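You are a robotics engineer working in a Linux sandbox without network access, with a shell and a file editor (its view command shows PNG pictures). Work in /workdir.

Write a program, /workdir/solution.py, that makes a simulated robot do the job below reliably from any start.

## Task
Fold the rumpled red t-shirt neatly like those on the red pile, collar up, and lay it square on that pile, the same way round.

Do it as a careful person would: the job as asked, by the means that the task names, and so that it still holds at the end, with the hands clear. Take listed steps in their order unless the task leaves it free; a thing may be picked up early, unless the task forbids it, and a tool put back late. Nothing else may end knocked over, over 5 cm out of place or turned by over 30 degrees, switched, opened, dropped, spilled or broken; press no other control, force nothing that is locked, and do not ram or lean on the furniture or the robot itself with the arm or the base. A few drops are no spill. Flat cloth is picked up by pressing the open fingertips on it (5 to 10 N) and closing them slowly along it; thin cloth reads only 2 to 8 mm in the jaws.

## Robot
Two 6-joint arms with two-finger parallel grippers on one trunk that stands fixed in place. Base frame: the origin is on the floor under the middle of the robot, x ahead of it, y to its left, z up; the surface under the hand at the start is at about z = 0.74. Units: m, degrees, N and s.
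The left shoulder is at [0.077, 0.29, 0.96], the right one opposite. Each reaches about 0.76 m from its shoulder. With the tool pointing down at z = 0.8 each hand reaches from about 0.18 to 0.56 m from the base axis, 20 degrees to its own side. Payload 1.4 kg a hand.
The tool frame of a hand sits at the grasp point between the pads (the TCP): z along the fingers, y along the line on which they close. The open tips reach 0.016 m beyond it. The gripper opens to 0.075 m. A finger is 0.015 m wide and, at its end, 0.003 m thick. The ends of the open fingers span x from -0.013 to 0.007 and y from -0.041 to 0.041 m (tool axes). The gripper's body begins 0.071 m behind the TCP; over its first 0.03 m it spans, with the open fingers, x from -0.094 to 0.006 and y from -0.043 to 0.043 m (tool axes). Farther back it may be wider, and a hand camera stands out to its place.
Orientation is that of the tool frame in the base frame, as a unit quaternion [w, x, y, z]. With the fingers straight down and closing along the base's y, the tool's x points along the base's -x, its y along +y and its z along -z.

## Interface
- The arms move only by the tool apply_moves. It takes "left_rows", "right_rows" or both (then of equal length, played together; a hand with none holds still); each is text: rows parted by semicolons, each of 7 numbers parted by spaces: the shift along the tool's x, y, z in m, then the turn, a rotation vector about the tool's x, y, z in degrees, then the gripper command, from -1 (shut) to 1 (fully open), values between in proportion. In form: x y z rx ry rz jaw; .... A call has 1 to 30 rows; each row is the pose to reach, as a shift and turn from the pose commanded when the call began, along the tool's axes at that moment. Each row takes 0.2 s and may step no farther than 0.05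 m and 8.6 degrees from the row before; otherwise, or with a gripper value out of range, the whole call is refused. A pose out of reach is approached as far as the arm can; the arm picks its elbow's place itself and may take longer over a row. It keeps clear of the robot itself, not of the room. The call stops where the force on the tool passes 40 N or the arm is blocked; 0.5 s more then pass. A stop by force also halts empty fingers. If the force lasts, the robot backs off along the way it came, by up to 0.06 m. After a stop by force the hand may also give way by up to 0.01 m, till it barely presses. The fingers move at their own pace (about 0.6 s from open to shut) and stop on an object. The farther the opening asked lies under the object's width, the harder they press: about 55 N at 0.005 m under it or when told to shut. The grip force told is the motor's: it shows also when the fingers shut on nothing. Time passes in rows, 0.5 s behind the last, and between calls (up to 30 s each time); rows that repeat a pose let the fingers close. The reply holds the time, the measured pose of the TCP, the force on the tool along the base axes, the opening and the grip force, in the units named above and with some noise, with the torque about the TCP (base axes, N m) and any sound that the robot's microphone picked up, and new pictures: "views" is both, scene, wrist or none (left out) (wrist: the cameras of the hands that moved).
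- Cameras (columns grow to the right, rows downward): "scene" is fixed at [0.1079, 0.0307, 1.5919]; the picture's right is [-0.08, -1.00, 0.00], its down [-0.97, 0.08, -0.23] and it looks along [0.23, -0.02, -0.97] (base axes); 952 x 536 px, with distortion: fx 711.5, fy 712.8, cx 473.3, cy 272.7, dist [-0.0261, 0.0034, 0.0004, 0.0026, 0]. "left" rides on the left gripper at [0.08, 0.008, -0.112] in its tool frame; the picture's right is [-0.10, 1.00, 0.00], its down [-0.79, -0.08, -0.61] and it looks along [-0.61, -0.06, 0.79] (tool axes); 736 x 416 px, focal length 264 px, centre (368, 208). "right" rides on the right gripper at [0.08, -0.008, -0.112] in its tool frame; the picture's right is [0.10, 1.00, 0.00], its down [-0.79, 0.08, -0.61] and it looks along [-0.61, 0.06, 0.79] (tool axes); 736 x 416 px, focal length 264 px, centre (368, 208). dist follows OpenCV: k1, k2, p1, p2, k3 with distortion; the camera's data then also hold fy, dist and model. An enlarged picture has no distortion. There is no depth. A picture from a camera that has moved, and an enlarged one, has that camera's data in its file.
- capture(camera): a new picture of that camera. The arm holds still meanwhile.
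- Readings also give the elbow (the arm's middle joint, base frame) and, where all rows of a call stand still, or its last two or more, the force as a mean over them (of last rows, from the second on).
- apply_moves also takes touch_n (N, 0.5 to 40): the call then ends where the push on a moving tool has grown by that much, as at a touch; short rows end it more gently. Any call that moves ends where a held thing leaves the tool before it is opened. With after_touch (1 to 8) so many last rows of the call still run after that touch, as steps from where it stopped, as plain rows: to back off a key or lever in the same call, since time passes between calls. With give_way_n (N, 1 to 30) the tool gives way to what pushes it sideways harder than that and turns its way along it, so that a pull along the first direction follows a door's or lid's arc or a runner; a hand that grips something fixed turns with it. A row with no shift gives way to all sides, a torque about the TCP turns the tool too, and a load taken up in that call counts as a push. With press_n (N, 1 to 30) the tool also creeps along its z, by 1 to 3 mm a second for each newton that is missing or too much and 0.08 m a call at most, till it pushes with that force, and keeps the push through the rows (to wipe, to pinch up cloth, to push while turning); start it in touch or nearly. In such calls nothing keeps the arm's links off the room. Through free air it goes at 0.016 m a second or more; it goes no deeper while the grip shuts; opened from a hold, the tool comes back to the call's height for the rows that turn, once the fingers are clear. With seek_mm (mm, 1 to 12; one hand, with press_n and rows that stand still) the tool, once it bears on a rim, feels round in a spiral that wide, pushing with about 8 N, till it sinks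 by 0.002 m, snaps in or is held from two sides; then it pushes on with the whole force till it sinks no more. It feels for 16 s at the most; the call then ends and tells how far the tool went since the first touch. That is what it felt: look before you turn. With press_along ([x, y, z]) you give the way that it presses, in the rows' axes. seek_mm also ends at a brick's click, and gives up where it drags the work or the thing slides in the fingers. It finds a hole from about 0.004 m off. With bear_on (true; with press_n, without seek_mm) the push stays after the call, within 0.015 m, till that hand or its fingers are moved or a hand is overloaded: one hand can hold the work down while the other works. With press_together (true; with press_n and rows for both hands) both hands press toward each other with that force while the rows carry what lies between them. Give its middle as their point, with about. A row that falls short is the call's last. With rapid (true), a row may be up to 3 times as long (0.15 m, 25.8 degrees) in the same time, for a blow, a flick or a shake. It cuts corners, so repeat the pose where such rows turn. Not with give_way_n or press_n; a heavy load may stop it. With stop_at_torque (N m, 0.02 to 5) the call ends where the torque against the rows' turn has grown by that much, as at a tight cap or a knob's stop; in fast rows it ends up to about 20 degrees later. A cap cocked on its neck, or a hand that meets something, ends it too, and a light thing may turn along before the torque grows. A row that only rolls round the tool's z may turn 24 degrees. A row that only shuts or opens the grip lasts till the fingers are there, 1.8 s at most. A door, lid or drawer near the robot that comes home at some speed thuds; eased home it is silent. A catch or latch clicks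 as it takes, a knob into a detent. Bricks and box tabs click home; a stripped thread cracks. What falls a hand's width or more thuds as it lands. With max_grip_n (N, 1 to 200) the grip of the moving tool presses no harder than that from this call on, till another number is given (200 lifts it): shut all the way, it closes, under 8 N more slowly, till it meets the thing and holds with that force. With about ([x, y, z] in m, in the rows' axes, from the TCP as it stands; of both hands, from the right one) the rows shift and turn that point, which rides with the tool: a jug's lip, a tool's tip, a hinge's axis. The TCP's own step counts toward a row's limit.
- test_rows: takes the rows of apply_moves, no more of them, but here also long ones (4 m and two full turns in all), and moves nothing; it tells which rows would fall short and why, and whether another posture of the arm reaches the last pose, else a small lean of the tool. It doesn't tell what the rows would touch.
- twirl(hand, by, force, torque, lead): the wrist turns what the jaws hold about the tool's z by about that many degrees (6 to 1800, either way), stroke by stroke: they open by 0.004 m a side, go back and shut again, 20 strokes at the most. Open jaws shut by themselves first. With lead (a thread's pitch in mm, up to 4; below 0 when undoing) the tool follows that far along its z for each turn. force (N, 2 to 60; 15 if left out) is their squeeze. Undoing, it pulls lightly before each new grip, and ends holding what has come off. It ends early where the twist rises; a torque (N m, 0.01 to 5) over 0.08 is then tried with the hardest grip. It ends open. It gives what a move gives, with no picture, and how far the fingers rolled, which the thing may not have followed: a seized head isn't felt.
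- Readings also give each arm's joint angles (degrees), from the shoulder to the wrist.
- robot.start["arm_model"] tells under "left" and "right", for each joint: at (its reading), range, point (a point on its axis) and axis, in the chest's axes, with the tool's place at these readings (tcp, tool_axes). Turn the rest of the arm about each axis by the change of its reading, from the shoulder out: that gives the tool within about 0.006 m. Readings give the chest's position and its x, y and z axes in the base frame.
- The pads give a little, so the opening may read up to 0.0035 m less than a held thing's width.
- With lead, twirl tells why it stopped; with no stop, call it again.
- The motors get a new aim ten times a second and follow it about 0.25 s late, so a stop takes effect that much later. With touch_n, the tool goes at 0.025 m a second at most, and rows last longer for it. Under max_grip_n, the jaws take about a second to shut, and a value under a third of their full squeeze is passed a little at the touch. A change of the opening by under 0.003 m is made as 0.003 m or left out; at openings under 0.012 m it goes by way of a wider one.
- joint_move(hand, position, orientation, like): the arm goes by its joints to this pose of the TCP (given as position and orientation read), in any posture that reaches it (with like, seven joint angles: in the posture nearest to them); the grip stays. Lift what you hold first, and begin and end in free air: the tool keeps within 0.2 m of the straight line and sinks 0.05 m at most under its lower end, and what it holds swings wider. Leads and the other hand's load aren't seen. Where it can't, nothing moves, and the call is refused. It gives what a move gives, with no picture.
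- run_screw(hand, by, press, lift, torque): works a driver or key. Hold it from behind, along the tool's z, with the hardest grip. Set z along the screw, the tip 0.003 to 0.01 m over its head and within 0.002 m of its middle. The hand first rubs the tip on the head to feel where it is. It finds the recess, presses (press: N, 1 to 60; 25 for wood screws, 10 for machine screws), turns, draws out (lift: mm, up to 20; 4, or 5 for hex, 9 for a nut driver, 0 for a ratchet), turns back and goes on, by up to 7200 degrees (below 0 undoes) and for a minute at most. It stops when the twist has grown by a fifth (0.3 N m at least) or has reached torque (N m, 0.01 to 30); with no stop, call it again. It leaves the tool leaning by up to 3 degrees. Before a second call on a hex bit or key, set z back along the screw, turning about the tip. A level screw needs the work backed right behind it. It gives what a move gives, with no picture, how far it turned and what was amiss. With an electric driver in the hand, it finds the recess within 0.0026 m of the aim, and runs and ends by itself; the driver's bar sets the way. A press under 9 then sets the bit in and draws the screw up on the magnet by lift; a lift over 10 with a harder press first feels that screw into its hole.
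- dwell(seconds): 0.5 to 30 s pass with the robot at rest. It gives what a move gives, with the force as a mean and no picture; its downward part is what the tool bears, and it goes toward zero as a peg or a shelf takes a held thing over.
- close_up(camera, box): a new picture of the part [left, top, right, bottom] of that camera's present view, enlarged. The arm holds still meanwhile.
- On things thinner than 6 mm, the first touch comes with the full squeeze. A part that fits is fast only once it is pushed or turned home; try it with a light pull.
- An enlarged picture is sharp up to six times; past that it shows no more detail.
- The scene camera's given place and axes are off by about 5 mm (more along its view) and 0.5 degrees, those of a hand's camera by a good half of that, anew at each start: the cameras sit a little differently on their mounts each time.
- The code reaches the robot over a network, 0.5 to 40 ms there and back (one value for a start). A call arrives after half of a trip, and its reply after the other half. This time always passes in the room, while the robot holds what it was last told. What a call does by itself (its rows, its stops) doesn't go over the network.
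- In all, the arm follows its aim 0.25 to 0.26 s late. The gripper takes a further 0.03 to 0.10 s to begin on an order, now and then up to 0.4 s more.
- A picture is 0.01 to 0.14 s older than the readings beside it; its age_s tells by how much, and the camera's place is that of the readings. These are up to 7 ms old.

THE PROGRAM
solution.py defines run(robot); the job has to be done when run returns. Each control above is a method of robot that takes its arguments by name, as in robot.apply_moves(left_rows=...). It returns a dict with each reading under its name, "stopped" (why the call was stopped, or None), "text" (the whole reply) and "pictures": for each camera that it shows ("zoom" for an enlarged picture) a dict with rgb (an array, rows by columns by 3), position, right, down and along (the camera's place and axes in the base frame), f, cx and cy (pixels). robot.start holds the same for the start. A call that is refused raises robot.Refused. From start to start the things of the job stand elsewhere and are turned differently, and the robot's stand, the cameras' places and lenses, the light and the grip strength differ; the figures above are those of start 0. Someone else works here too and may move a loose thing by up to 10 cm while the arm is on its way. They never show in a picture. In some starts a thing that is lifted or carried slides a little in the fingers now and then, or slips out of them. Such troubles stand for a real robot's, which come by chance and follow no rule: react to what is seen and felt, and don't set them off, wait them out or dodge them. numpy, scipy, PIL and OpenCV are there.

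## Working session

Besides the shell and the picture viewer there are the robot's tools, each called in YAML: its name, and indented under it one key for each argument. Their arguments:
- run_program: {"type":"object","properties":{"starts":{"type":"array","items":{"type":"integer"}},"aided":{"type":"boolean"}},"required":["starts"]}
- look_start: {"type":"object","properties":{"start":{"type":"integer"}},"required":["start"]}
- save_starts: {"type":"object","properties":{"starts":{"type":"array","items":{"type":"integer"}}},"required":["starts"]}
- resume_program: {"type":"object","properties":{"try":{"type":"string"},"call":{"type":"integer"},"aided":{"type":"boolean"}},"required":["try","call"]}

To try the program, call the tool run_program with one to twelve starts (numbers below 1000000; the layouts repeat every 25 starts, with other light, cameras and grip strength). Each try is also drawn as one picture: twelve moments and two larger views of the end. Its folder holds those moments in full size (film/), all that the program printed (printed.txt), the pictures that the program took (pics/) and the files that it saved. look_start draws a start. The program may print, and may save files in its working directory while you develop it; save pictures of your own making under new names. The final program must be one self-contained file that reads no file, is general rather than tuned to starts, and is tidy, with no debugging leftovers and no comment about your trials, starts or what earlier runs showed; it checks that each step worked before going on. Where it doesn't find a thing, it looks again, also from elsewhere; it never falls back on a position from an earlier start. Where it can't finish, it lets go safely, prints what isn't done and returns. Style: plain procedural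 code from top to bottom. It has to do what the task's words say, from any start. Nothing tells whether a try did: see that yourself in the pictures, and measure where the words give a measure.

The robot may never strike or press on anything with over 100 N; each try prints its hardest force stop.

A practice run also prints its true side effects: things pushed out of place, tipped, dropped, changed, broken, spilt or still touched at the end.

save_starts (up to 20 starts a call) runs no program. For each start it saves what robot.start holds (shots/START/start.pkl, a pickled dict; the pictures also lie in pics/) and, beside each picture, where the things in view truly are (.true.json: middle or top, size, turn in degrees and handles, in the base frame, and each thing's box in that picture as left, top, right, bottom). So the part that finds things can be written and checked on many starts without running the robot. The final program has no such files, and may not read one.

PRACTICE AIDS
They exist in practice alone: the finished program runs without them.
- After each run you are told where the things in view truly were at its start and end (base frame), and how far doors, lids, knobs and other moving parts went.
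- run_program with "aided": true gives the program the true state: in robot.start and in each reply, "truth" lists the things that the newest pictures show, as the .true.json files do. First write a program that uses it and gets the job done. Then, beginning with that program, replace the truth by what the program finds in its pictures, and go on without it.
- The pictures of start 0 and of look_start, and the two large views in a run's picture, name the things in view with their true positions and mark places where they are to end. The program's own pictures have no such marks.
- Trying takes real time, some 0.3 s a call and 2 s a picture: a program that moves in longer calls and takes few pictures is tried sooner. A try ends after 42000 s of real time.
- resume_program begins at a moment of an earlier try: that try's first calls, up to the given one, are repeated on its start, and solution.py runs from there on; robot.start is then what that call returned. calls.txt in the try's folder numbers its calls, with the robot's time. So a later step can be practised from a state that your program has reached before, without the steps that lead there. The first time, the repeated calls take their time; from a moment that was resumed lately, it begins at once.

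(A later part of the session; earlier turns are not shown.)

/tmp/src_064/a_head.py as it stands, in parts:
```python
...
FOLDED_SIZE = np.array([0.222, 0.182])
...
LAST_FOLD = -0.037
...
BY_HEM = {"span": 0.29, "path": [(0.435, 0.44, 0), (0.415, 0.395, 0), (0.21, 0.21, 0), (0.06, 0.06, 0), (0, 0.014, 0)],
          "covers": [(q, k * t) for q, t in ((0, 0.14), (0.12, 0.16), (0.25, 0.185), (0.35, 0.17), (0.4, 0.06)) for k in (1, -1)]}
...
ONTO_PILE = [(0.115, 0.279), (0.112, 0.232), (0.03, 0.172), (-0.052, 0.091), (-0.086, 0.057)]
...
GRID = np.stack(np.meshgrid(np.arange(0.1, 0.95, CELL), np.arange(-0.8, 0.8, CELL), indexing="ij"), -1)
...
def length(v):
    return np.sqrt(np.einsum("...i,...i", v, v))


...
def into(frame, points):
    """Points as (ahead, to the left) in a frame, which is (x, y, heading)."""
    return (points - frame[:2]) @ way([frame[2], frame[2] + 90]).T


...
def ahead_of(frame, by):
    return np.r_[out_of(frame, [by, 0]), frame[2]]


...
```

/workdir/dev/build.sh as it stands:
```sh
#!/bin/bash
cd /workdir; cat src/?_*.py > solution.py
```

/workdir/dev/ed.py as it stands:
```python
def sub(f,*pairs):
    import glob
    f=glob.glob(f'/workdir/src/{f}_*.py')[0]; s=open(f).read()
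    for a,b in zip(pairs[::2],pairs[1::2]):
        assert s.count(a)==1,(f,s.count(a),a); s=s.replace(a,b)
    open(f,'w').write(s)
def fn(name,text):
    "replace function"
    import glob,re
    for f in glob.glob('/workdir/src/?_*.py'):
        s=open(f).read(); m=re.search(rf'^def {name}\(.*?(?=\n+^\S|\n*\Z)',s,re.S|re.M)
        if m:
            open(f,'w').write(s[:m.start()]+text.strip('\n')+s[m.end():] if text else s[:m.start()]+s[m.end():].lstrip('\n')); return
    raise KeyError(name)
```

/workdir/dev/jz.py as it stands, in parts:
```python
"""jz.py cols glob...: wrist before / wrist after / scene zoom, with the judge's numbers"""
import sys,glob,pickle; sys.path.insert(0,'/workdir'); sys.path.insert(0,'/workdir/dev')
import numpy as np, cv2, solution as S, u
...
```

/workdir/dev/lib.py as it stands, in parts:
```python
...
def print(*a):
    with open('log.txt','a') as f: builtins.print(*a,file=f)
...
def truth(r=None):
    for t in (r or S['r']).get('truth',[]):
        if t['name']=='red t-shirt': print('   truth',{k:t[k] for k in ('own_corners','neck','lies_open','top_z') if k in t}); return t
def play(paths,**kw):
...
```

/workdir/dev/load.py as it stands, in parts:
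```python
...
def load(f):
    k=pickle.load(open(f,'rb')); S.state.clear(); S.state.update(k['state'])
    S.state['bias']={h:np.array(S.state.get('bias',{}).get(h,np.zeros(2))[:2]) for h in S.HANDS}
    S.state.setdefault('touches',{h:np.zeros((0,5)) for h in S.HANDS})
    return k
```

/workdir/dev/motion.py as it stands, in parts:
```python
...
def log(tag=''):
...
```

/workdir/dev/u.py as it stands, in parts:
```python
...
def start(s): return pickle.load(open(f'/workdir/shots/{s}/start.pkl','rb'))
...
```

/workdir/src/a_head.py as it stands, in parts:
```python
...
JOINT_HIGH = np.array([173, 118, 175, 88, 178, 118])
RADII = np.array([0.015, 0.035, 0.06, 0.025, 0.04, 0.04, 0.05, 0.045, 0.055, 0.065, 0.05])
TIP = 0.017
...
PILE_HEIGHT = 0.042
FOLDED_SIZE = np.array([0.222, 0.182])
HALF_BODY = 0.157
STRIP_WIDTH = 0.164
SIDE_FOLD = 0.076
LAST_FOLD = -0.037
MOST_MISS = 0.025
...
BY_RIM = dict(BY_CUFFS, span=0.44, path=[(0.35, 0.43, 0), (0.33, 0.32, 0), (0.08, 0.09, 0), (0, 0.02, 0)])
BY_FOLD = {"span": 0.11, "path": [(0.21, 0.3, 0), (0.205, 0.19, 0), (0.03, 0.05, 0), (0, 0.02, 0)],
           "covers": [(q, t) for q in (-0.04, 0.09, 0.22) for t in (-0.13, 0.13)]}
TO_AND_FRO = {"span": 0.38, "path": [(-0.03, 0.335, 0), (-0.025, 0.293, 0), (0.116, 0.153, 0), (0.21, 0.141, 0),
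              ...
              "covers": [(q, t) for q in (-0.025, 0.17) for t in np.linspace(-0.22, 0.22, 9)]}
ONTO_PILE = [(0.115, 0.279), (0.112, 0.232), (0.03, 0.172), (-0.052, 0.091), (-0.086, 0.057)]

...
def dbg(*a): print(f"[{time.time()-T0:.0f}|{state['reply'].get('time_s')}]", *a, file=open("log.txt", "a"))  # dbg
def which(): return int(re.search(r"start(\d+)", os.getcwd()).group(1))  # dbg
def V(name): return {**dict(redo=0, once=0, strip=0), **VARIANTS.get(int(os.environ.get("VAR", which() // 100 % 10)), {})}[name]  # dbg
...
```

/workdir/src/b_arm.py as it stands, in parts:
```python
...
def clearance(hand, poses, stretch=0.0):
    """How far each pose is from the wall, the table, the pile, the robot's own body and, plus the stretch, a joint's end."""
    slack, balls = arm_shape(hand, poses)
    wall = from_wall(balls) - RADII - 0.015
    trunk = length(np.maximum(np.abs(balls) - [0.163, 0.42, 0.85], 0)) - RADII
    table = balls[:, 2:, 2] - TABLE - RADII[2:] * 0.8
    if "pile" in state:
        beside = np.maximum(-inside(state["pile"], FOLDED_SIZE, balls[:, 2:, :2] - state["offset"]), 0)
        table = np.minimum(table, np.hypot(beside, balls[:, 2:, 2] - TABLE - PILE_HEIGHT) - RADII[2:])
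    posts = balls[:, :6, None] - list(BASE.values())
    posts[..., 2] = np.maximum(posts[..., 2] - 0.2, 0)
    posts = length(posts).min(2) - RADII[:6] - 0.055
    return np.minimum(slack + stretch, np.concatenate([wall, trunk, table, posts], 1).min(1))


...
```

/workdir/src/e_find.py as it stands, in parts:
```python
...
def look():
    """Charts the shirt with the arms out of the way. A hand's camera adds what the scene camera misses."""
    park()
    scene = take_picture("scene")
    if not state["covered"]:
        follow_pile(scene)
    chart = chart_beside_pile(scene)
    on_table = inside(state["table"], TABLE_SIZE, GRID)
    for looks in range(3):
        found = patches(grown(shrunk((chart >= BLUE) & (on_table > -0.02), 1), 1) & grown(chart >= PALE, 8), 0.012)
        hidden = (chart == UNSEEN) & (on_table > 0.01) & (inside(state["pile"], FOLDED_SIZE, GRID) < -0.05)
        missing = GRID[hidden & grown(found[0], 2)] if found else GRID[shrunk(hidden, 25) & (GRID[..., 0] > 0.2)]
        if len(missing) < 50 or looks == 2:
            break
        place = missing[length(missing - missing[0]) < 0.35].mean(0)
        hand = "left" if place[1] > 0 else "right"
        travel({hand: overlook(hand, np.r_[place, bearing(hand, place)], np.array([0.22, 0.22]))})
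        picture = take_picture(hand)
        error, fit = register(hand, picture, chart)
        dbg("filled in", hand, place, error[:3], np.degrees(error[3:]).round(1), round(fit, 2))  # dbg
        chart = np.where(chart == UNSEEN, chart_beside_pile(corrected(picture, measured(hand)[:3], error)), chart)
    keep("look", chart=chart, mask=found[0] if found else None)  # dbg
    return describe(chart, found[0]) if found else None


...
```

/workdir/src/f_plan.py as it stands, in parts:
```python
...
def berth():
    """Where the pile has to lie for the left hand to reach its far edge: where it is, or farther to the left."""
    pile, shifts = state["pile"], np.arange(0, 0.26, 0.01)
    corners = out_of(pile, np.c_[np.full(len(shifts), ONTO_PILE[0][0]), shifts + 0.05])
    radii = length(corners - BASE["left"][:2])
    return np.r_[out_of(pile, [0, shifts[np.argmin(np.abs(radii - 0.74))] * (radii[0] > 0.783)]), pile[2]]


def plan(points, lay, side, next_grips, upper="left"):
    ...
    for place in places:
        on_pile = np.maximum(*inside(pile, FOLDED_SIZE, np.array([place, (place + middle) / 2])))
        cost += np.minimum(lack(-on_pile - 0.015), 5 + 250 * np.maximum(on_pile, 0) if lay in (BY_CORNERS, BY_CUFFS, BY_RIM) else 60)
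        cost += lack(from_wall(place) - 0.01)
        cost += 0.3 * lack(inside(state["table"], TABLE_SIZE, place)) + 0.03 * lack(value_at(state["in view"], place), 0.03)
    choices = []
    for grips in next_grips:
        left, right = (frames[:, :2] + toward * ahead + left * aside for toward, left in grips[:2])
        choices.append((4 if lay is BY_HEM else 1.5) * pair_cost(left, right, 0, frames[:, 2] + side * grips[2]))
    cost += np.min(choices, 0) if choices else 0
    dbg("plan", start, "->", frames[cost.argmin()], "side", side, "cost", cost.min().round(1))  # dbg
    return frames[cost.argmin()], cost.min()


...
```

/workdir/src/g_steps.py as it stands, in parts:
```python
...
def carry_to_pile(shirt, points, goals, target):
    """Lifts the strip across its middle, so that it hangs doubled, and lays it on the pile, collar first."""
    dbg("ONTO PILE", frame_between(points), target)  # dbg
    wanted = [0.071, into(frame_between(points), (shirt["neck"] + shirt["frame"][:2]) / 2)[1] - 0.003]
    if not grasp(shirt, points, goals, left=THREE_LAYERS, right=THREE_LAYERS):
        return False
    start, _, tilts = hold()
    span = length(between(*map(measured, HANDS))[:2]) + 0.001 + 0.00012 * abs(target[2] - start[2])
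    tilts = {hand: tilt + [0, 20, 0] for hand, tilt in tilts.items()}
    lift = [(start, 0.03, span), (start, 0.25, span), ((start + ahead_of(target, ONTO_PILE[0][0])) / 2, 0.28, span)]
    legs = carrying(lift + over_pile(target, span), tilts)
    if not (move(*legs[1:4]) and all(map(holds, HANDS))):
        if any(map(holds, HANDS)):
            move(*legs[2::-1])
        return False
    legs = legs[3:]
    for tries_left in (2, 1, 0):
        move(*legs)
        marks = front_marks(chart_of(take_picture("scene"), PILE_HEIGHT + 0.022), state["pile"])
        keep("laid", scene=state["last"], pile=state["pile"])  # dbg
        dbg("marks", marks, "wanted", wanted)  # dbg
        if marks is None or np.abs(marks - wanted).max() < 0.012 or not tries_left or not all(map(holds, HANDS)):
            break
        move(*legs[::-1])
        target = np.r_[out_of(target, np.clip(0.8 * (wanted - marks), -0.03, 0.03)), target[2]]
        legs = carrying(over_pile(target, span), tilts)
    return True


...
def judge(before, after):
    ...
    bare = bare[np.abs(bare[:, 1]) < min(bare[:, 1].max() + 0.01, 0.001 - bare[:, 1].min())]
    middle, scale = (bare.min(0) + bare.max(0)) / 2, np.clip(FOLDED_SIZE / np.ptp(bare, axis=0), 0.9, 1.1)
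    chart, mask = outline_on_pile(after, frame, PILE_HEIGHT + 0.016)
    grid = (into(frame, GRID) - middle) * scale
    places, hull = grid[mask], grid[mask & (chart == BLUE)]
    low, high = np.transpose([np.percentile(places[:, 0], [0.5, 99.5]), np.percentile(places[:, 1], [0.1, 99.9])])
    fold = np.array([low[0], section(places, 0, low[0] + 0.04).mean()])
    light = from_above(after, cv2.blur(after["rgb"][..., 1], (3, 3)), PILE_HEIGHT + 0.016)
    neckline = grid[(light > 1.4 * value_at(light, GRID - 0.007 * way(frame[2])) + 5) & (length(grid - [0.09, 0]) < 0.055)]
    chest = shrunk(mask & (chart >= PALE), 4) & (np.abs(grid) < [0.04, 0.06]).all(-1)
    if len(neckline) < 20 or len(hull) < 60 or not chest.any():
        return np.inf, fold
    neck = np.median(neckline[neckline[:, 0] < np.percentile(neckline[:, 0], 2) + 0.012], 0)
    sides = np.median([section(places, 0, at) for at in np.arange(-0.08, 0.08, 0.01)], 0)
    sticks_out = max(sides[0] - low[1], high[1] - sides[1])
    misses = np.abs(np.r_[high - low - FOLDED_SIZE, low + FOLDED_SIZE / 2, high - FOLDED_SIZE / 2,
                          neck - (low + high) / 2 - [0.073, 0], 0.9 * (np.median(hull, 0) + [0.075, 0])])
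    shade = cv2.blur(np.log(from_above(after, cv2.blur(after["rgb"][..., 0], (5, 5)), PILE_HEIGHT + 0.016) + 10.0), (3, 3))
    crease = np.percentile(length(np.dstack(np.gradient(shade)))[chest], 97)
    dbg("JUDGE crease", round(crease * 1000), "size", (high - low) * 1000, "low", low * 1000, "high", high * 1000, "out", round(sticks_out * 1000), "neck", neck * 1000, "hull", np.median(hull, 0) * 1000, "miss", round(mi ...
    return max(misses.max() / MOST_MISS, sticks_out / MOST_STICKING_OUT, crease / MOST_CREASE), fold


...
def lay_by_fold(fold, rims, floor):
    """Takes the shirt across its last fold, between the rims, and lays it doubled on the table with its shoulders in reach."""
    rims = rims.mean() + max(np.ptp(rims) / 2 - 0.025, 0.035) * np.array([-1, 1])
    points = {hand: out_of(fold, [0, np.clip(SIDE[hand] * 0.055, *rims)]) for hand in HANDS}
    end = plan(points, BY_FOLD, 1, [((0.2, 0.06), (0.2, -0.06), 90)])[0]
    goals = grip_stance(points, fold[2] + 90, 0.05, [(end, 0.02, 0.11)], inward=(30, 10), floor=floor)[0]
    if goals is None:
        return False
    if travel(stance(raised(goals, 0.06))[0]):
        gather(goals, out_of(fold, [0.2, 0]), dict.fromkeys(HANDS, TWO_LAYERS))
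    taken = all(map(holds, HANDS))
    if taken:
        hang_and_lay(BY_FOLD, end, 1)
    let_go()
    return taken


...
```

```bash
cd /workdir; for n in 7114 7119 7102; do echo == $n; awk '/ONTO PILE/{p=1} p' runs/064_start$n/log.txt | cut -c1-330 | head -24; done
```

```text
== 7114
[2001|127.8] ONTO PILE [ 0.453  0.198 17.357] [ 0.651  0.03  45.883]
[2004|131.2]     |l [0.415 0.32  0.796] [-73.  -0.  -1.] e=[-1.  1. -1.] F=[-0.8, 0.8, 2.8] w=0.0748 |r [0.479 0.104 0.812] [-72.  -0.  30.] e=[-3. -5. -4.] F=[-3.7, -3.1, 2.5] w=0.075 
[2005|131.2] register left offset [-0.003  0.011  0.004] [ 1.4 -1.3 -1.3] fit 0.86
[2005|131.2] register right offset [-0.     0.015  0.006] [-1.7  3.1 -3. ] fit 0.91
[2007|133.1]     |l [0.441 0.247 0.786] [-72.  11. -39.] e=[ 3.  1. -2.] F=[4.0, 0.3, -0.1] w=0.0748 |r [0.464 0.169 0.803] [-71.  -3.  38.] e=[ 0. -6. -3.] F=[4.4, 1.5, 0.7] w=0.075 
[2028|134.2]     |l [0.439 0.248 0.749] [-72.  11. -39.] e=[ 0.  1. -2.] F=[-1.4, -0.4, 1.9] w=0.0748 |r [0.461 0.17  0.769] [-71.  -7.  35.] e=[-3. -6.  1.] F=[-10.0, -6.1, 2.6] w=0.075 
[2050|134.9]     |l [0.439 0.247 0.745] [-72.  11. -39.] e=[ 1.  1. -1.] F=[-0.4, -0.3, 1.9] w=0.0748 |r [0.461 0.171 0.765] [-71.  -7.  35.] e=[-2. -5.  1.] F=[-10.9, -7.6, 3.8] w=0.075 
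[2074|135.7]     |l [0.439 0.243 0.743] [-72.  11. -40.] e=[ 1. -3.  2.] F=[-3.2, 1.0, 8.0] w=0.0748 |r [0.462 0.171 0.764] [-71.  -7.  35.] e=[-2. -5.  4.] F=[-2.8, -2.8, 5.9] w=0.075 
[2101|136.4]     |l [0.44  0.242 0.742] [-72.  11. -40.] e=[ 2. -4.  3.] F=[0.0, 1.6, 7.9] w=0.0748 |r [0.461 0.173 0.763] [-71.  -7.  36.] e=[-2. -3.  5.] F=[-6.2, -5.6, 6.3] w=0.075 
[2127|137.1]     |l [0.44  0.241 0.742] [-72.  11. -41.] e=[ 2. -5.  5.] F=[-2.6, 2.2, 10.8] w=0.0748 |r [0.461 0.173 0.763] [-71.  -7.  36.] e=[-2. -2.  7.] F=[-5.1, -4.4, 6.4] w=0.075 
[2127|137.1] touch left -5 expected -3
[2127|137.1] touch right 13 expected 16
[2202|138.8]     |l [0.443 0.24  0.742] [-73.  11. -41.] e=[ 5. -8.  4.] F=[0.5, -0.1, 3.9] w=0.0062 |r [0.461 0.177 0.765] [-71.  -4.  41.] e=[-2. -1.  8.] F=[-9.0, -7.2, 6.0] w=0.0073 
[2229|139.6]     |l [0.439 0.244 0.759] [-73.  11. -39.] e=[ 0. -2. -3.] F=[-0.9, 0.6, -3.0] w=0.0062 |r [0.46  0.17  0.778] [-72.  -4.  39.] e=[-4. -6. -3.] F=[9.2, 7.0, -3.4] w=0.0073 
[2230|139.6] !! arms 0.002
[2409|144.2]     |l [0.678 0.119 1.012] [-50.  50. -40.] e=[ 1.  1. -2.] F=[-11.7, 1.8, -2.9] w=0.0059 |r [0.733 0.06  1.038] [-66.  79.  32.] e=[-8. -2. -4.] F=[-13.2, -6.3, 0.3] w=0.007 
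[2409|144.2] !! arms 0.002
[2542|147.6]     |l [ 0.566 -0.002  0.796] [-50.  41. -20.] e=[7. 2. 3.] F=[1.2, 0.7, 3.0] w=0.0062 |r [ 0.623 -0.066  0.808] [-34.  21.  50.] e=[ 0. -6. -4.] F=[-10.7, -1.2, 2.8] w=0.007 
[2544|147.6] marks [ 0.073 -0.006] wanted [0.071, np.float64(-0.008286241119328455)]
[2603|151.7]     |l [0.202 0.562 0.953] [-8. -0. -0.] e=[ 2.  2. -7.] F=[2.1, 3.0, 0.4] w=0.0342 |r [ 0.133 -0.584  0.961] [-34.  -0.   0.] e=[-7. -4.  1.] F=[1.1, -3.7, 0.4] w=0.0339 
[2606|155.1]     |r [ 0.614 -0.091  1.022] [-61.  30.  50.] e=[-1. -4. -2.] F=[-6.2, 0.5, -1.9] w=0.0 
[2607|155.1] JUDGE crease 12 size [214.789 210.317] low [-115.853 -110.628] high [98.936 99.689] out 4 neck [ 69.109 -12.069] hull [-67.716   2.331] miss 28 [ 94.269 100.135]
[2609|158.6]     |r [ 0.135 -0.584  0.958] [-61.  -0.   0.] e=[-5. -4. -2.] F=[1.2, -7.0, 1.5] w=0.035 
== 7119
[1924|130.2] ONTO PILE [ 0.429  0.203 13.466] [ 0.65   0.028 45.605]
[1926|133.1]     |l [0.421 0.317 0.8  ] [-76.  -0.   0.] e=[ 3. -0.  2.] F=[0.5, -0.3, 1.7] w=0.075 |r [0.469 0.106 0.807] [96. 10. 20.] e=[-0.  2. -0.] F=[1.2, 2.0, 3.0] w=0.0747 
[1927|133.1] register left offset [0.014 0.003 0.003] [1.  0.2 1.4] fit 1.0
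[1928|133.1] register right offset [0.014 0.011 0.002] [-1.   2.5 -0.8] fit 0.96
[1929|135.1]     |l [0.436 0.247 0.789] [-77.   9. -38.] e=[2. 1. 0.] F=[2.3, 0.7, 1.1] w=0.075 |r [0.453 0.177 0.799] [95. -1. 40.] e=[1. 3. 1.] F=[-10.7, -10.3, 0.2] w=0.0747 
[1945|136.2]     |l [0.435 0.247 0.753] [-77.   9. -38.] e=[1. 1. 0.] F=[-0.3, -0.1, 2.3] w=0.075 |r [0.454 0.176 0.763] [95. -1. 40.] e=[1. 2. 1.] F=[-8.3, -7.9, 2.2] w=0.0747 
[1969|137.0]     |l [0.435 0.246 0.749] [-77.   9. -38.] e=[ 1. -0.  1.] F=[-0.6, 0.6, 4.1] w=0.075 |r [0.455 0.177 0.76 ] [95. -1. 40.] e=[2. 3. 3.] F=[-7.4, -6.6, 3.1] w=0.0747 
[1996|137.7]     |l [0.437 0.245 0.748] [-77.  10. -39.] e=[ 3. -1.  4.] F=[-3.8, 0.1, 8.7] w=0.0749 |r [0.455 0.178 0.759] [95. -1. 41.] e=[3. 5. 5.] F=[7.4, 6.4, 3.7] w=0.0747 
[2028|138.5]     |l [0.437 0.244 0.747] [-77.  10. -40.] e=[ 3. -3.  5.] F=[-4.4, 0.2, 11.3] w=0.0749 |r [0.455 0.179 0.758] [95. -1. 41.] e=[3. 6. 7.] F=[-4.9, -3.9, 5.5] w=0.0747 
[2057|139.2]     |r [0.455 0.18  0.757] [95. -2. 41.] e=[3. 7. 8.] F=[-4.5, -4.6, 6.8] w=0.0747 
[2057|139.2] touch left 0 expected -1
[2057|139.2] touch right 10 expected 8
[2134|141.0]     |l [0.441 0.244 0.749] [-77.  11. -40.] e=[ 7. -5.  6.] F=[2.1, 0.2, 4.3] w=0.0082 |r [0.455 0.181 0.759] [95. -1. 42.] e=[3. 9. 8.] F=[7.7, 6.8, 1.6] w=0.0075 
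[2192|141.7]     |l [0.437 0.245 0.765] [-77.  10. -39.] e=[ 3. -1.  1.] F=[5.4, 2.0, -3.4] w=0.0081 |r [0.451 0.176 0.771] [95. -2. 41.] e=[-1.  3. -2.] F=[-1.7, -1.3, -0.8] w=0.0075 
[2399|145.5]     |l [0.681 0.116 1.021] [-54.  50. -30.] e=[0. 1. 1.] F=[-12.7, 3.0, -3.3] w=0.0081 |r [0.742 0.071 1.036] [135.  59.  61.] e=[ 2.  6. -1.] F=[-9.7, -4.8, -0.9] w=0.0072 
[2534|148.8]     |l [ 0.566 -0.007  0.804] [-48.  41. -30.] e=[7. 1. 6.] F=[-0.4, 0.7, 4.1] w=0.0081 |r [ 0.62  -0.054  0.809] [139.  20.  50.] e=[ 1.  5. -0.] F=[-3.1, 0.6, 0.1] w=0.007 
[2536|148.8] marks [ 0.08 -0.  ] wanted [0.071, np.float64(-0.008433582806052407)]
[2593|153.4]     |l [0.197 0.558 0.961] [-8.  0.  0.] e=[-3. -2.  1.] F=[-0.6, 0.3, -1.6] w=0.0341 |r [ 0.144 -0.579  0.96 ] [-4. -0.  0.] e=[4. 1. 0.] F=[1.3, -2.8, 0.7] w=0.0341 
[2596|156.8]     |r [ 0.608 -0.086  1.022] [-61.  30.  50.] e=[ 4.  2. -2.] F=[4.4, -0.7, 1.4] w=0.0 
[2597|156.8] JUDGE crease 13 size [217.67  182.945] low [-116.203  -95.337] high [101.467  87.608] out 8 neck [86.541 -5.184] hull [-68.031   5.624] miss 21 [ 99.259 100.511]
[2599|160.3]     |r [ 0.144 -0.582  0.958] [-61.  -0.   0.] e=[ 4. -2. -2.] F=[1.2, -2.6, 2.6] w=0.035 
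== 7102
[1905|114.0] ONTO PILE [ 0.455  0.056 21.32 ] [ 0.38  -0.238  1.972]
[1907|117.1]     |l [0.416 0.164 0.801] [-68.   0.   0.] e=[-0.  0.  2.] F=[0.9, -0.5, 1.8] w=0.075 |r [ 0.496 -0.039  0.807] [-68.   0.   0.] e=[-0.  2.  4.] F=[7.4, 4.2, 0.4] w=0.075 
[1908|117.1] register left offset [ 0.004 -0.001  0.005] [1.2 0.6 0.5] fit 0.86
[1909|117.1] register right offset [0.004 0.005 0.002] [-0.8  1.5  2.7] fit 0.97
[1910|119.0]     |l [0.445 0.09  0.792] [-69.  15. -37.] e=[-1.  1. -0.] F=[6.0, -2.7, -2.1] w=0.075 |r [0.472 0.029 0.793] [-68.  -9.  28.] e=[-0.  0.  2.] F=[2.4, 1.1, 0.6] w=0.075 
[1928|120.1]     |l [0.445 0.09  0.756] [-69.  15. -37.] e=[-1.  1. -0.] F=[-2.7, 1.0, 2.6] w=0.075 |r [0.471 0.028 0.753] [-69.  -9.  28.] e=[-0. -0.  1.] F=[-1.7, -0.3, 1.7] w=0.075 
[1956|120.8]     |l [0.447 0.089 0.753] [-69.  15. -37.] e=[ 1. -1.  2.] F=[-2.7, 0.6, 4.3] w=0.075 |r [0.471 0.03  0.75 ] [-69. -10.  29.] e=[-1.  1.  3.] F=[-5.8, -2.0, 4.1] w=0.075 
[1986|121.6]     |l [0.449 0.087 0.752] [-69.  15. -38.] e=[ 3. -2.  5.] F=[-3.5, 1.3, 6.0] w=0.075 |r [0.47  0.032 0.75 ] [-69. -10.  29.] e=[-2.  3.  5.] F=[-7.7, -3.3, 5.3] w=0.075 
[2016|122.3]     |l [0.451 0.086 0.752] [-69.  16. -38.] e=[ 5. -3.  6.] F=[-2.0, 1.2, 8.5] w=0.075 |r [0.47  0.032 0.75 ] [-69. -10.  30.] e=[-1.  3.  7.] F=[4.8, 1.6, 4.4] w=0.075 
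[2050|123.0]     |r [0.47  0.033 0.749] [-69. -11.  30.] e=[-1.  4.  9.] F=[-3.0, -1.5, 6.2] w=0.075 
[2050|123.0] touch left 5 expected 2
[2050|123.0] touch right 0 expected 2
[2101|124.2]     |l [0.454 0.086 0.753] [-70.  17. -39.] e=[ 9. -5.  6.] F=[-1.2, -0.4, 3.9] w=0.024 |r [0.471 0.036 0.75 ] [-69. -10.  31.] e=[-0.  5.  8.] F=[-3.3, -1.6, 4.4] w=0.017 
[2143|125.0]     |l [0.454 0.086 0.753] [-70.  16. -39.] e=[ 9. -5.  7.] F=[1.1, 0.3, 4.2] w=0.0075 |r [0.472 0.037 0.75 ] [-68. -10.  31.] e=[1. 6. 9.] F=[6.5, 2.7, 4.0] w=0.008 
[2179|125.7]     |l [0.447 0.089 0.768] [-69.  15. -38.] e=[ 1. -1.  1.] F=[2.2, -0.8, -4.6] w=0.0073 |r [0.471 0.03  0.767] [-69. -10.  29.] e=[-1.  2.  0.] F=[4.9, 1.9, -3.5] w=0.008 
[2327|129.4]     |l [ 0.493 -0.199  1.026] [-105.   30.  -50.] e=[-1.  2. -1.] F=[-9.0, 10.6, -5.1] w=0.0073 |r [ 0.497 -0.266  1.02 ] [-82.  20.  30.] e=[0. 1. 0.] F=[-3.7, 1.0, -2.2] w=0.008 
[2441|132.2]     |l [ 0.295 -0.209  0.807] [-96.  21. -41.] e=[ 2. -0.  5.] F=[1.2, -1.4, 2.9] w=0.0073 |r [ 0.298 -0.275  0.795] [-82.  21.  30.] e=[ 2. -1. -0.] F=[-0.2, 0.6, 3.8] w=0.008 
[2442|132.2] marks [ 0.077 -0.01 ] wanted [0.071, np.float64(-0.013007287861355153)]
[2506|136.7]     |l [0.2   0.559 0.959] [-8.  0.  0.] e=[-0. -1. -1.] F=[2.9, 5.4, 2.2] w=0.0343 |r [ 0.139 -0.58   0.959] [-82.   0.  -0.] e=[-1.  0. -1.] F=[-0.5, 0.0, -0.6] w=0.034 
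[2509|139.6]     |r [ 0.387 -0.211  1.036] [-50.  10.  40.] e=[-3. -0. -0.] F=[-2.5, 0.1, -2.7] w=0.0 
[2510|139.6] JUDGE crease 26 size [213.909 187.881] low [-112.989  -85.04 ] high [100.921 102.841] out 4 neck [64.536 -7.92 ] hull [-82.701   6.042] miss 17 [100.875  98.885]
[2512|142.4]     |r [ 0.138 -0.581  0.959] [-50.   0.   0.] e=[-2. -1. -1.] F=[0.9, -1.1, 1.4] w=0.0352 
```

```bash
cd /workdir; cat > /tmp/tc.py <<'EOF'
import sys,glob,pickle,numpy as np,re; sys.path.insert(0,'/workdir'); from solution import *
for f in sorted(glob.glob('/workdir/runs/*/k*_final.pkl')):
    k=pickle.load(open(f,'rb')); T=k['state'].get('truth')
    if not T: continue
    T=T['things'] if isinstance(T,dict) else T
    sh=[t for t in T if t['name']=='red t-shirt']
    if not sh: continue
    sh=sh[0]; n=int(re.search(r'start(\d+)',f).group(1))%25
    P={9:(.658,.026,46),14:(.658,.026,46),19:(.658,.026,46),22:(.587,.026,46)}.get(n)
    pl=[t for t in T if t['name']=='folded red t-shirt' and t['centre'][2]>.76]
    if pl: P=(*pl[0]['centre'][:2],pl[0]['yaw']+90)
    if P is None: P=k['state']['pile']
    P=np.array(P)
    print(f[14:],'top',sh['top_z'],'centre',(into(P,np.array(sh['centre'][:2]))*1000).round(),'neck',(into(P,np.array(sh['neck'][:2]))*1000).round(),'corners',(into(P,np.array(sh['corners'])[:,:2])*1000).round().tolist(),[k for k in sh if k not in('name','centre','corners','top_z','own_corners','neck','box')],bool(pl))
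    print('      ',[l[l.index('JUDGE'):].strip()[:150] for l in open(os.path.dirname(f)+'/log.txt') if 'JUDGE' in l])
EOF
python3 /tmp/tc.py
```

```text
057_start4109/k19_final.pkl top 0.821 centre [-16.  12.] neck [96. -0.] corners [[102.0, 71.0], [-119.0, 96.0], [-117.0, -62.0], [79.0, -86.0]] ['lies_open'] True
       ['JUDGE size [227.557 197.989] low [-116.448  -95.168] high [111.109 102.821] out 9 neck [75.895  0.713] hull [-68.816  23.046] miss 21 [102.351 101.349']
057_start4114/k18_final.pkl top 0.832 centre [-9.  4.] neck [99. 15.] corners [[96.0, 90.0], [-93.0, 76.0], [-96.0, -78.0], [86.0, -105.0]] ['lies_open'] True
       ['JUDGE size [218.328 209.928] low [-114.8   -115.919] high [103.528  94.009] out 8 neck [88.082 20.151] hull [-55.804   6.743] miss 31 [90.    95.786]']
057_start4119/k19_final.pkl top 0.818 centre [-18.  -9.] neck [ 85. -17.] corners [[75.0, 86.0], [-108.0, 70.0], [-112.0, -84.0], [81.0, -115.0]] ['lies_open'] True
       ['JUDGE size [204.662 202.015] low [-115.011 -114.955] high [89.651 87.061] out 9 neck [ 66.905 -21.654] hull [-75.285  -7.162] miss 24 [99.377 99.557]']
057_start4122/k18_final.pkl top 0.821 centre [-12.   5.] neck [101.   8.] corners [[83.0, 103.0], [-108.0, 85.0], [-118.0, -75.0], [81.0, -94.0]] ['lies_open'] True
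       ['JUDGE size [199.585 209.062] low [-113.335 -105.755] high [ 86.25  103.307] out 5 neck [43.333  0.326] hull [-77.072   4.07 ] miss 27 [ 92.55  107.054']
057_start4134/k46_final.pkl top 0.841 centre [-13.  16.] neck [81.  7.] corners [[54.0, 107.0], [-93.0, 117.0], [-94.0, -59.0], [76.0, -105.0]] ['lies_open'] True
       ['JUDGE size [214.22  226.932] low [-114.121 -104.151] high [100.1   122.782] out 8 neck [61.864 12.574] hull [-54.36  16.24] miss 45 [102.764 104.327]']
057_start4147/k56_final.pkl top 0.816 centre [-49. -68.] neck [  15. -142.] corners [[-57.0, 61.0], [-163.0, -46.0], [-87.0, -206.0], [105.0, -63.0]] ['lies_open'] True
       ['JUDGE size [212.622 211.017] low [-156.193 -124.926] high [56.429 86.09 ] out 28 neck [ 52.436 -18.312] hull [-119.014  -28.175] miss 55 [90. 90.]']
062_start5019/k10_final.pkl top 0.819 centre [-17.   7.] neck [91.  5.] corners [[72.0, 99.0], [-115.0, 80.0], [-109.0, -76.0], [85.0, -84.0]] ['lies_open'] True
       ['JUDGE crease 20 size [214.99  183.328] low [-115.202  -83.848] high [99.789 99.48 ] out 2 neck [72.66   4.323] hull [-78.573  10.379] miss 11 [97.703 ']
```

```bash
cd /workdir; python3 - <<'EOF'
import sys,glob,pickle,numpy as np,re,cv2
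for f in sorted(glob.glob('/workdir/runs/057_start41[012]*/k*_look.pkl')+glob.glob('/workdir/runs/062*/k*_look.pkl')):
    k=pickle.load(open(f,'rb')); T=k['state'].get('truth')
    if not T: continue
    T=T['things'] if isinstance(T,dict) else T
    sh=[t for t in T if t['name']=='red t-shirt']
    if sh: print(f[14:],sh[0]['top_z'],sh[0]['centre'][2],sh[0]['lies_open'],end=' | ')
T=[]
for n in (7102,7108,7109,7114,7119,7139,7144,7147,7113):
    k=pickle.load(open(glob.glob(f'/workdir/runs/064_start{n}/k*_final.pkl')[0],'rb'))
    im=k['after']['rgb'][0:300,170:570,::-1]; im=cv2.resize(im,None,fx=1.6,fy=1.6,interpolation=cv2.INTER_CUBIC); cv2.putText(im,str(n),(4,20),0,.7,(0,255,0),2); T.append(im)
cv2.imwrite('/workdir/pics/a.png',np.vstack([np.hstack(T[i:i+3]) for i in (0,3,6)]))
EOF
```

```text
057_start4109/k01_look.pkl 0.805 0.762 0.22 | 057_start4109/k03_look.pkl 0.851 0.763 0.31 | 057_start4109/k05_look.pkl 0.767 0.745 0.86 | 057_start4109/k08_look.pkl 0.765 0.747 0.79 | 057_start4109/k11_look.pkl 0.772 0.744 0.94 | 057_start4109/k14_look.pkl 0.774 0.748 0.48 | 057_start4114/k01_look.pkl 0.805 0.762 0.22 | 057_start4114/k03_look.pkl 0.846 0.763 0.3 | 057_start4114/k05_look.pkl 0.771 0.746 0.8 | 057_start4114/k08_look.pkl 0.769 0.747 0.76 | 057_start4114/k11_look.pkl 0.769 0.744 0.92 | 057_start4114/k14_look.pkl 0.771 0.749 0.46 | 057_start4119/k01_look.pkl 0.805 0.762 0.22 | 057_start4119/k03_look.pkl 0.849 0.763 0.33 | 057_start4119/k05_look.pkl 0.765 0.745 0.85 | 057_start4119/k08_look.pkl 0.77 0.747 0.8 | 057_start4119/k11_look.pkl 0.77 0.744 0.94 | 057_start4119/k14_look.pkl 0.77 0.748 0.49 | 057_start4122/k01_look.pkl 0.805 0.762 0.22 | 057_start4122/k03_look.pkl 0.854 0.763 0.34 | 057_start4122/k05_look.pkl 0.793 0.749 0.76 | 057_start4122/k08_look.pkl 0.799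 0.75 0.75 | 057_start4122/k11_look.pkl 0.777 0.745 0.91 | 057_start4122/k14_look.pkl 0.78 0.748 0.49 | 062_start5019/k03_look.pkl 0.766 0.748 0.45 | 
```

View /workdir/pics/a.png

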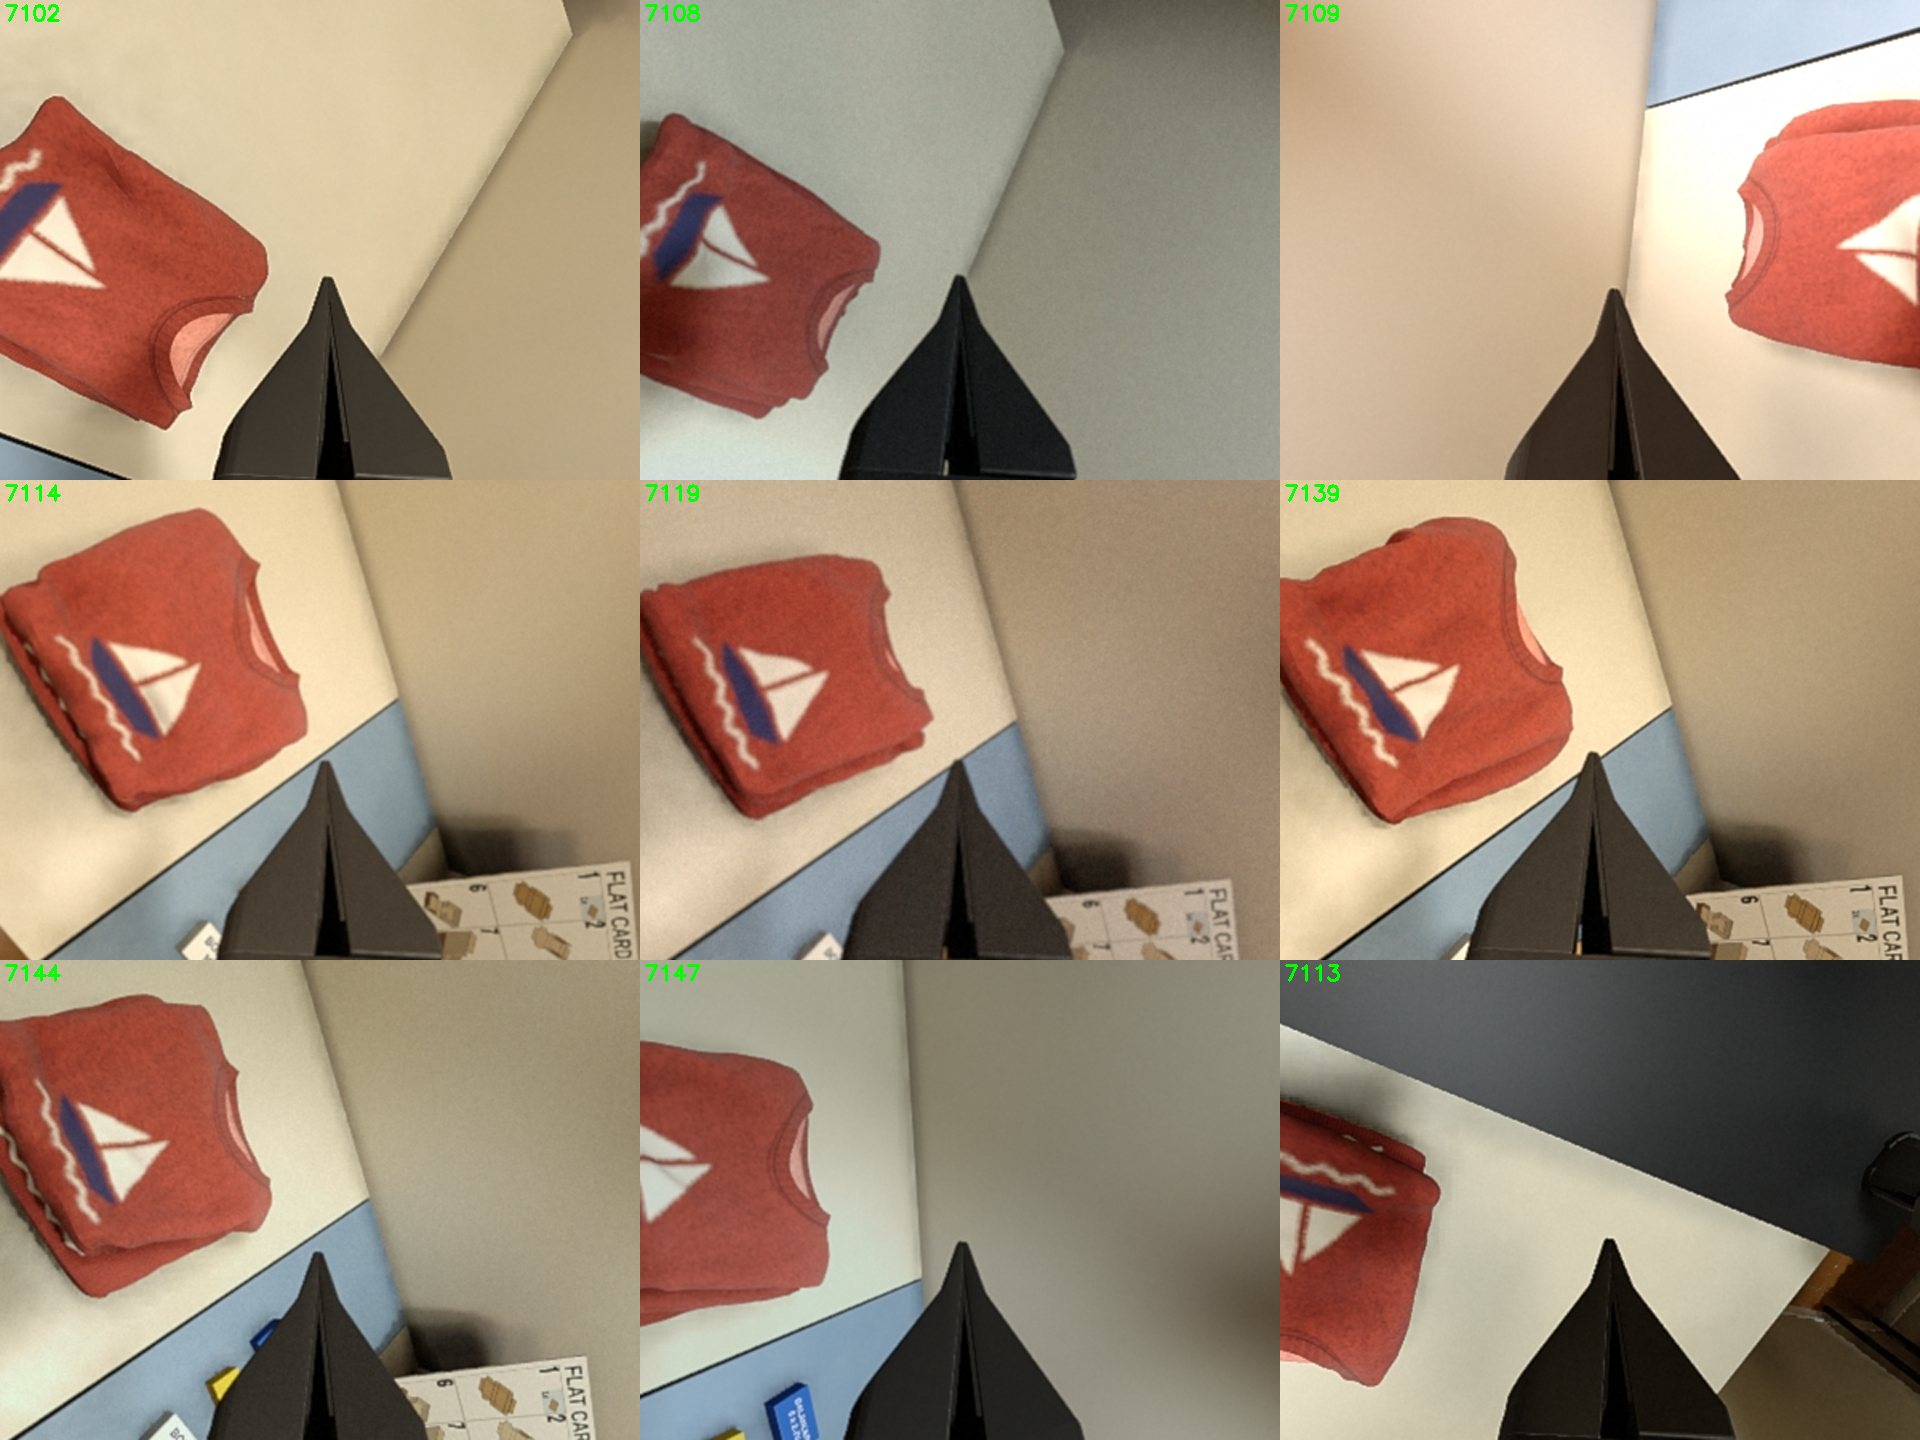

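```bash
cd /workdir; cat > /tmp/e5.py <<'EOF'
import sys; sys.path.insert(0,'/workdir/dev')
from ed import *
sub('a','LAST_FOLD = -0.037','LAST_FOLD = -0.054',
'ONTO_PILE = [(0.115, 0.279), (0.112, 0.232), (0.03, 0.172), (-0.052, 0.091), (-0.086, 0.057)]','ONTO_PILE = [(0.122, 0.296), (0.119, 0.249), (0.03, 0.182), (-0.059, 0.094), (-0.095, 0.057)]',
'''[(0.21, 0.3, 0), (0.205, 0.19, 0), (0.03, 0.05, 0), (0, 0.02, 0)]''','''[(0.225, 0.315, 0), (0.22, 0.205, 0), (0.03, 0.05, 0), (0, 0.02, 0)]''',
'for q in (-0.04, 0.09, 0.22)','for q in (-0.04, 0.1, 0.235)',
'''FOLDED_SIZE = np.array([0.222, 0.182])
''','''FOLDED_SIZE = np.array([0.222, 0.182])
ROUNDED_RIM = 0.003
''')
sub('f','np.abs(radii - 0.74))] * (radii[0] > 0.783)','np.abs(radii - 0.744))] * (radii[0] > 0.787)',
'(4 if lay is BY_HEM else 1.5) * pair_cost','1.5 * pair_cost')
sub('e','''(on_table > -0.02), 1), 1)''','''(on_table > -0.02) & (GRID[..., 0] > TRUNK[0]), 1), 1)''')
sub('a','''RADII = np''','''TRUNK = np.array([0.163, 0.42, 0.85])
RADII = np''')
sub('b','np.abs(balls) - [0.163, 0.42, 0.85]','np.abs(balls) - TRUNK')
sub('g','wanted = [0.071,','wanted = [0.079,',
'lift = [(start, 0.03, span), (start, 0.25, span), ((start + ahead_of(target, ONTO_PILE[0][0])) / 2, 0.28, span)]',
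'lift = [(start, 0.03, span), (start, 0.265, span), ((start + ahead_of(target, ONTO_PILE[0][0])) / 2, ONTO_PILE[0][1], span)]',
'[((0.2, 0.06), (0.2, -0.06), 90)]','[((0.215, 0.06), (0.215, -0.06), 90)]',
'(length(grid - [0.09, 0]) < 0.055)]','(length(grid - [0.095, 0]) < 0.055)]',
'''    misses = np.abs(np.r_[high - low - FOLDED_SIZE, low + FOLDED_SIZE / 2, high - FOLDED_SIZE / 2,
                          neck - (low + high) / 2 - [0.073, 0], 0.9 * (np.median(hull, 0) + [0.075, 0])])
''','''    # Where the pile shows behind the shirt, the print tells where the shirt ends.
    hull, size = np.median(hull, 0), FOLDED_SIZE + 2 * ROUNDED_RIM
    rear = np.array([max(low[0], hull[0] + LAST_FOLD - 0.003), low[1]])
    misses = np.abs(np.r_[high - rear - size, low + size / 2, rear + size / 2, high - size / 2, neck - (low + high) / 2 - [0.08, 0], 0.9 * hull[1]])
''',
'"size", (high - low) * 1000,','"size", (high - rear) * 1000,','"hull", np.median(hull, 0) * 1000,','"hull", hull * 1000,')
EOF
python3 /tmp/e5.py; dev/build.sh; python3 dev/dry.py '064_start7114/k11' '064_start7147/k11' '064_start7102/k11' '064_start7115/k11' 2>&1 | cut -c1-200; python3 dev/jz.py 6 '064_start7102' 2>&1 | tail -3
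```

```text
064_start7114/k11_look.pkl
   plan [  0.396   0.203 -97.657] -> [  0.465   0.14  -75.   ] side -1 cost 22.2
   fold [ 0.446  0.21  15.   ] overhang 0.022
   insets [-42, -58, -67, -76]
    {'left': array([-75.,  10., -39.]), 'right': array([92.,  0., 40.])}
064_start7147/k11_look.pkl
   plan [  0.394   0.227 -89.366] -> [  0.435   0.16  -75.   ] side -1 cost 14.5
   fold [ 0.416  0.23  15.   ] overhang -0.016
   insets [-42, -56, -69, -76]
    {'left': array([-75.,  10., -39.]), 'right': array([94., -1., 35.])}
064_start7102/k11_look.pkl
   plan [  0.433   0.183 -89.147] -> [  0.42   0.12 -67.5 ] side 1 cost 0.6
   plan [  0.436   0.029 -88.533] -> [  0.48   0.   -67.5 ] side -1 cost 0.8
   plan [ 0.436  0.029 91.467] -> [ 0.42 -0.04 82.5 ] side 1 cost 3.3
   fold [ 0.452  0.067 22.5  ] overhang -0.126
   insets [-58, -68, -77, -87, -97]
    {'left': array([-67.,  15., -37.]), 'right': array([-68., -11.,  28.])}
064_start7115/k11_look.pkl
   plan [  0.412   0.169 -88.395] -> [  0.405   0.02  -75.   ] side 1 cost 0.8
   plan [  0.413   0.02  -89.287] -> [  0.435  -0.14  -82.5  ] side -1 cost 0.7
   plan [ 0.413  0.02  90.713] -> [ 0.42 -0.06 82.5 ] side 1 cost 3.5
   fold [ 0.426 -0.068  7.5  ] overhang -0.089
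   insets [-56, -65, -76, -72, -88]
    {'left': array([-82.,   5., -40.]), 'right': array([-83.,  -3.,  25.])}
7102/k18 26 size [214 188] low [-113  -85] high [101 103] out 4 neck [65 -8] hull [-83   6] miss 17 [101  99]
```

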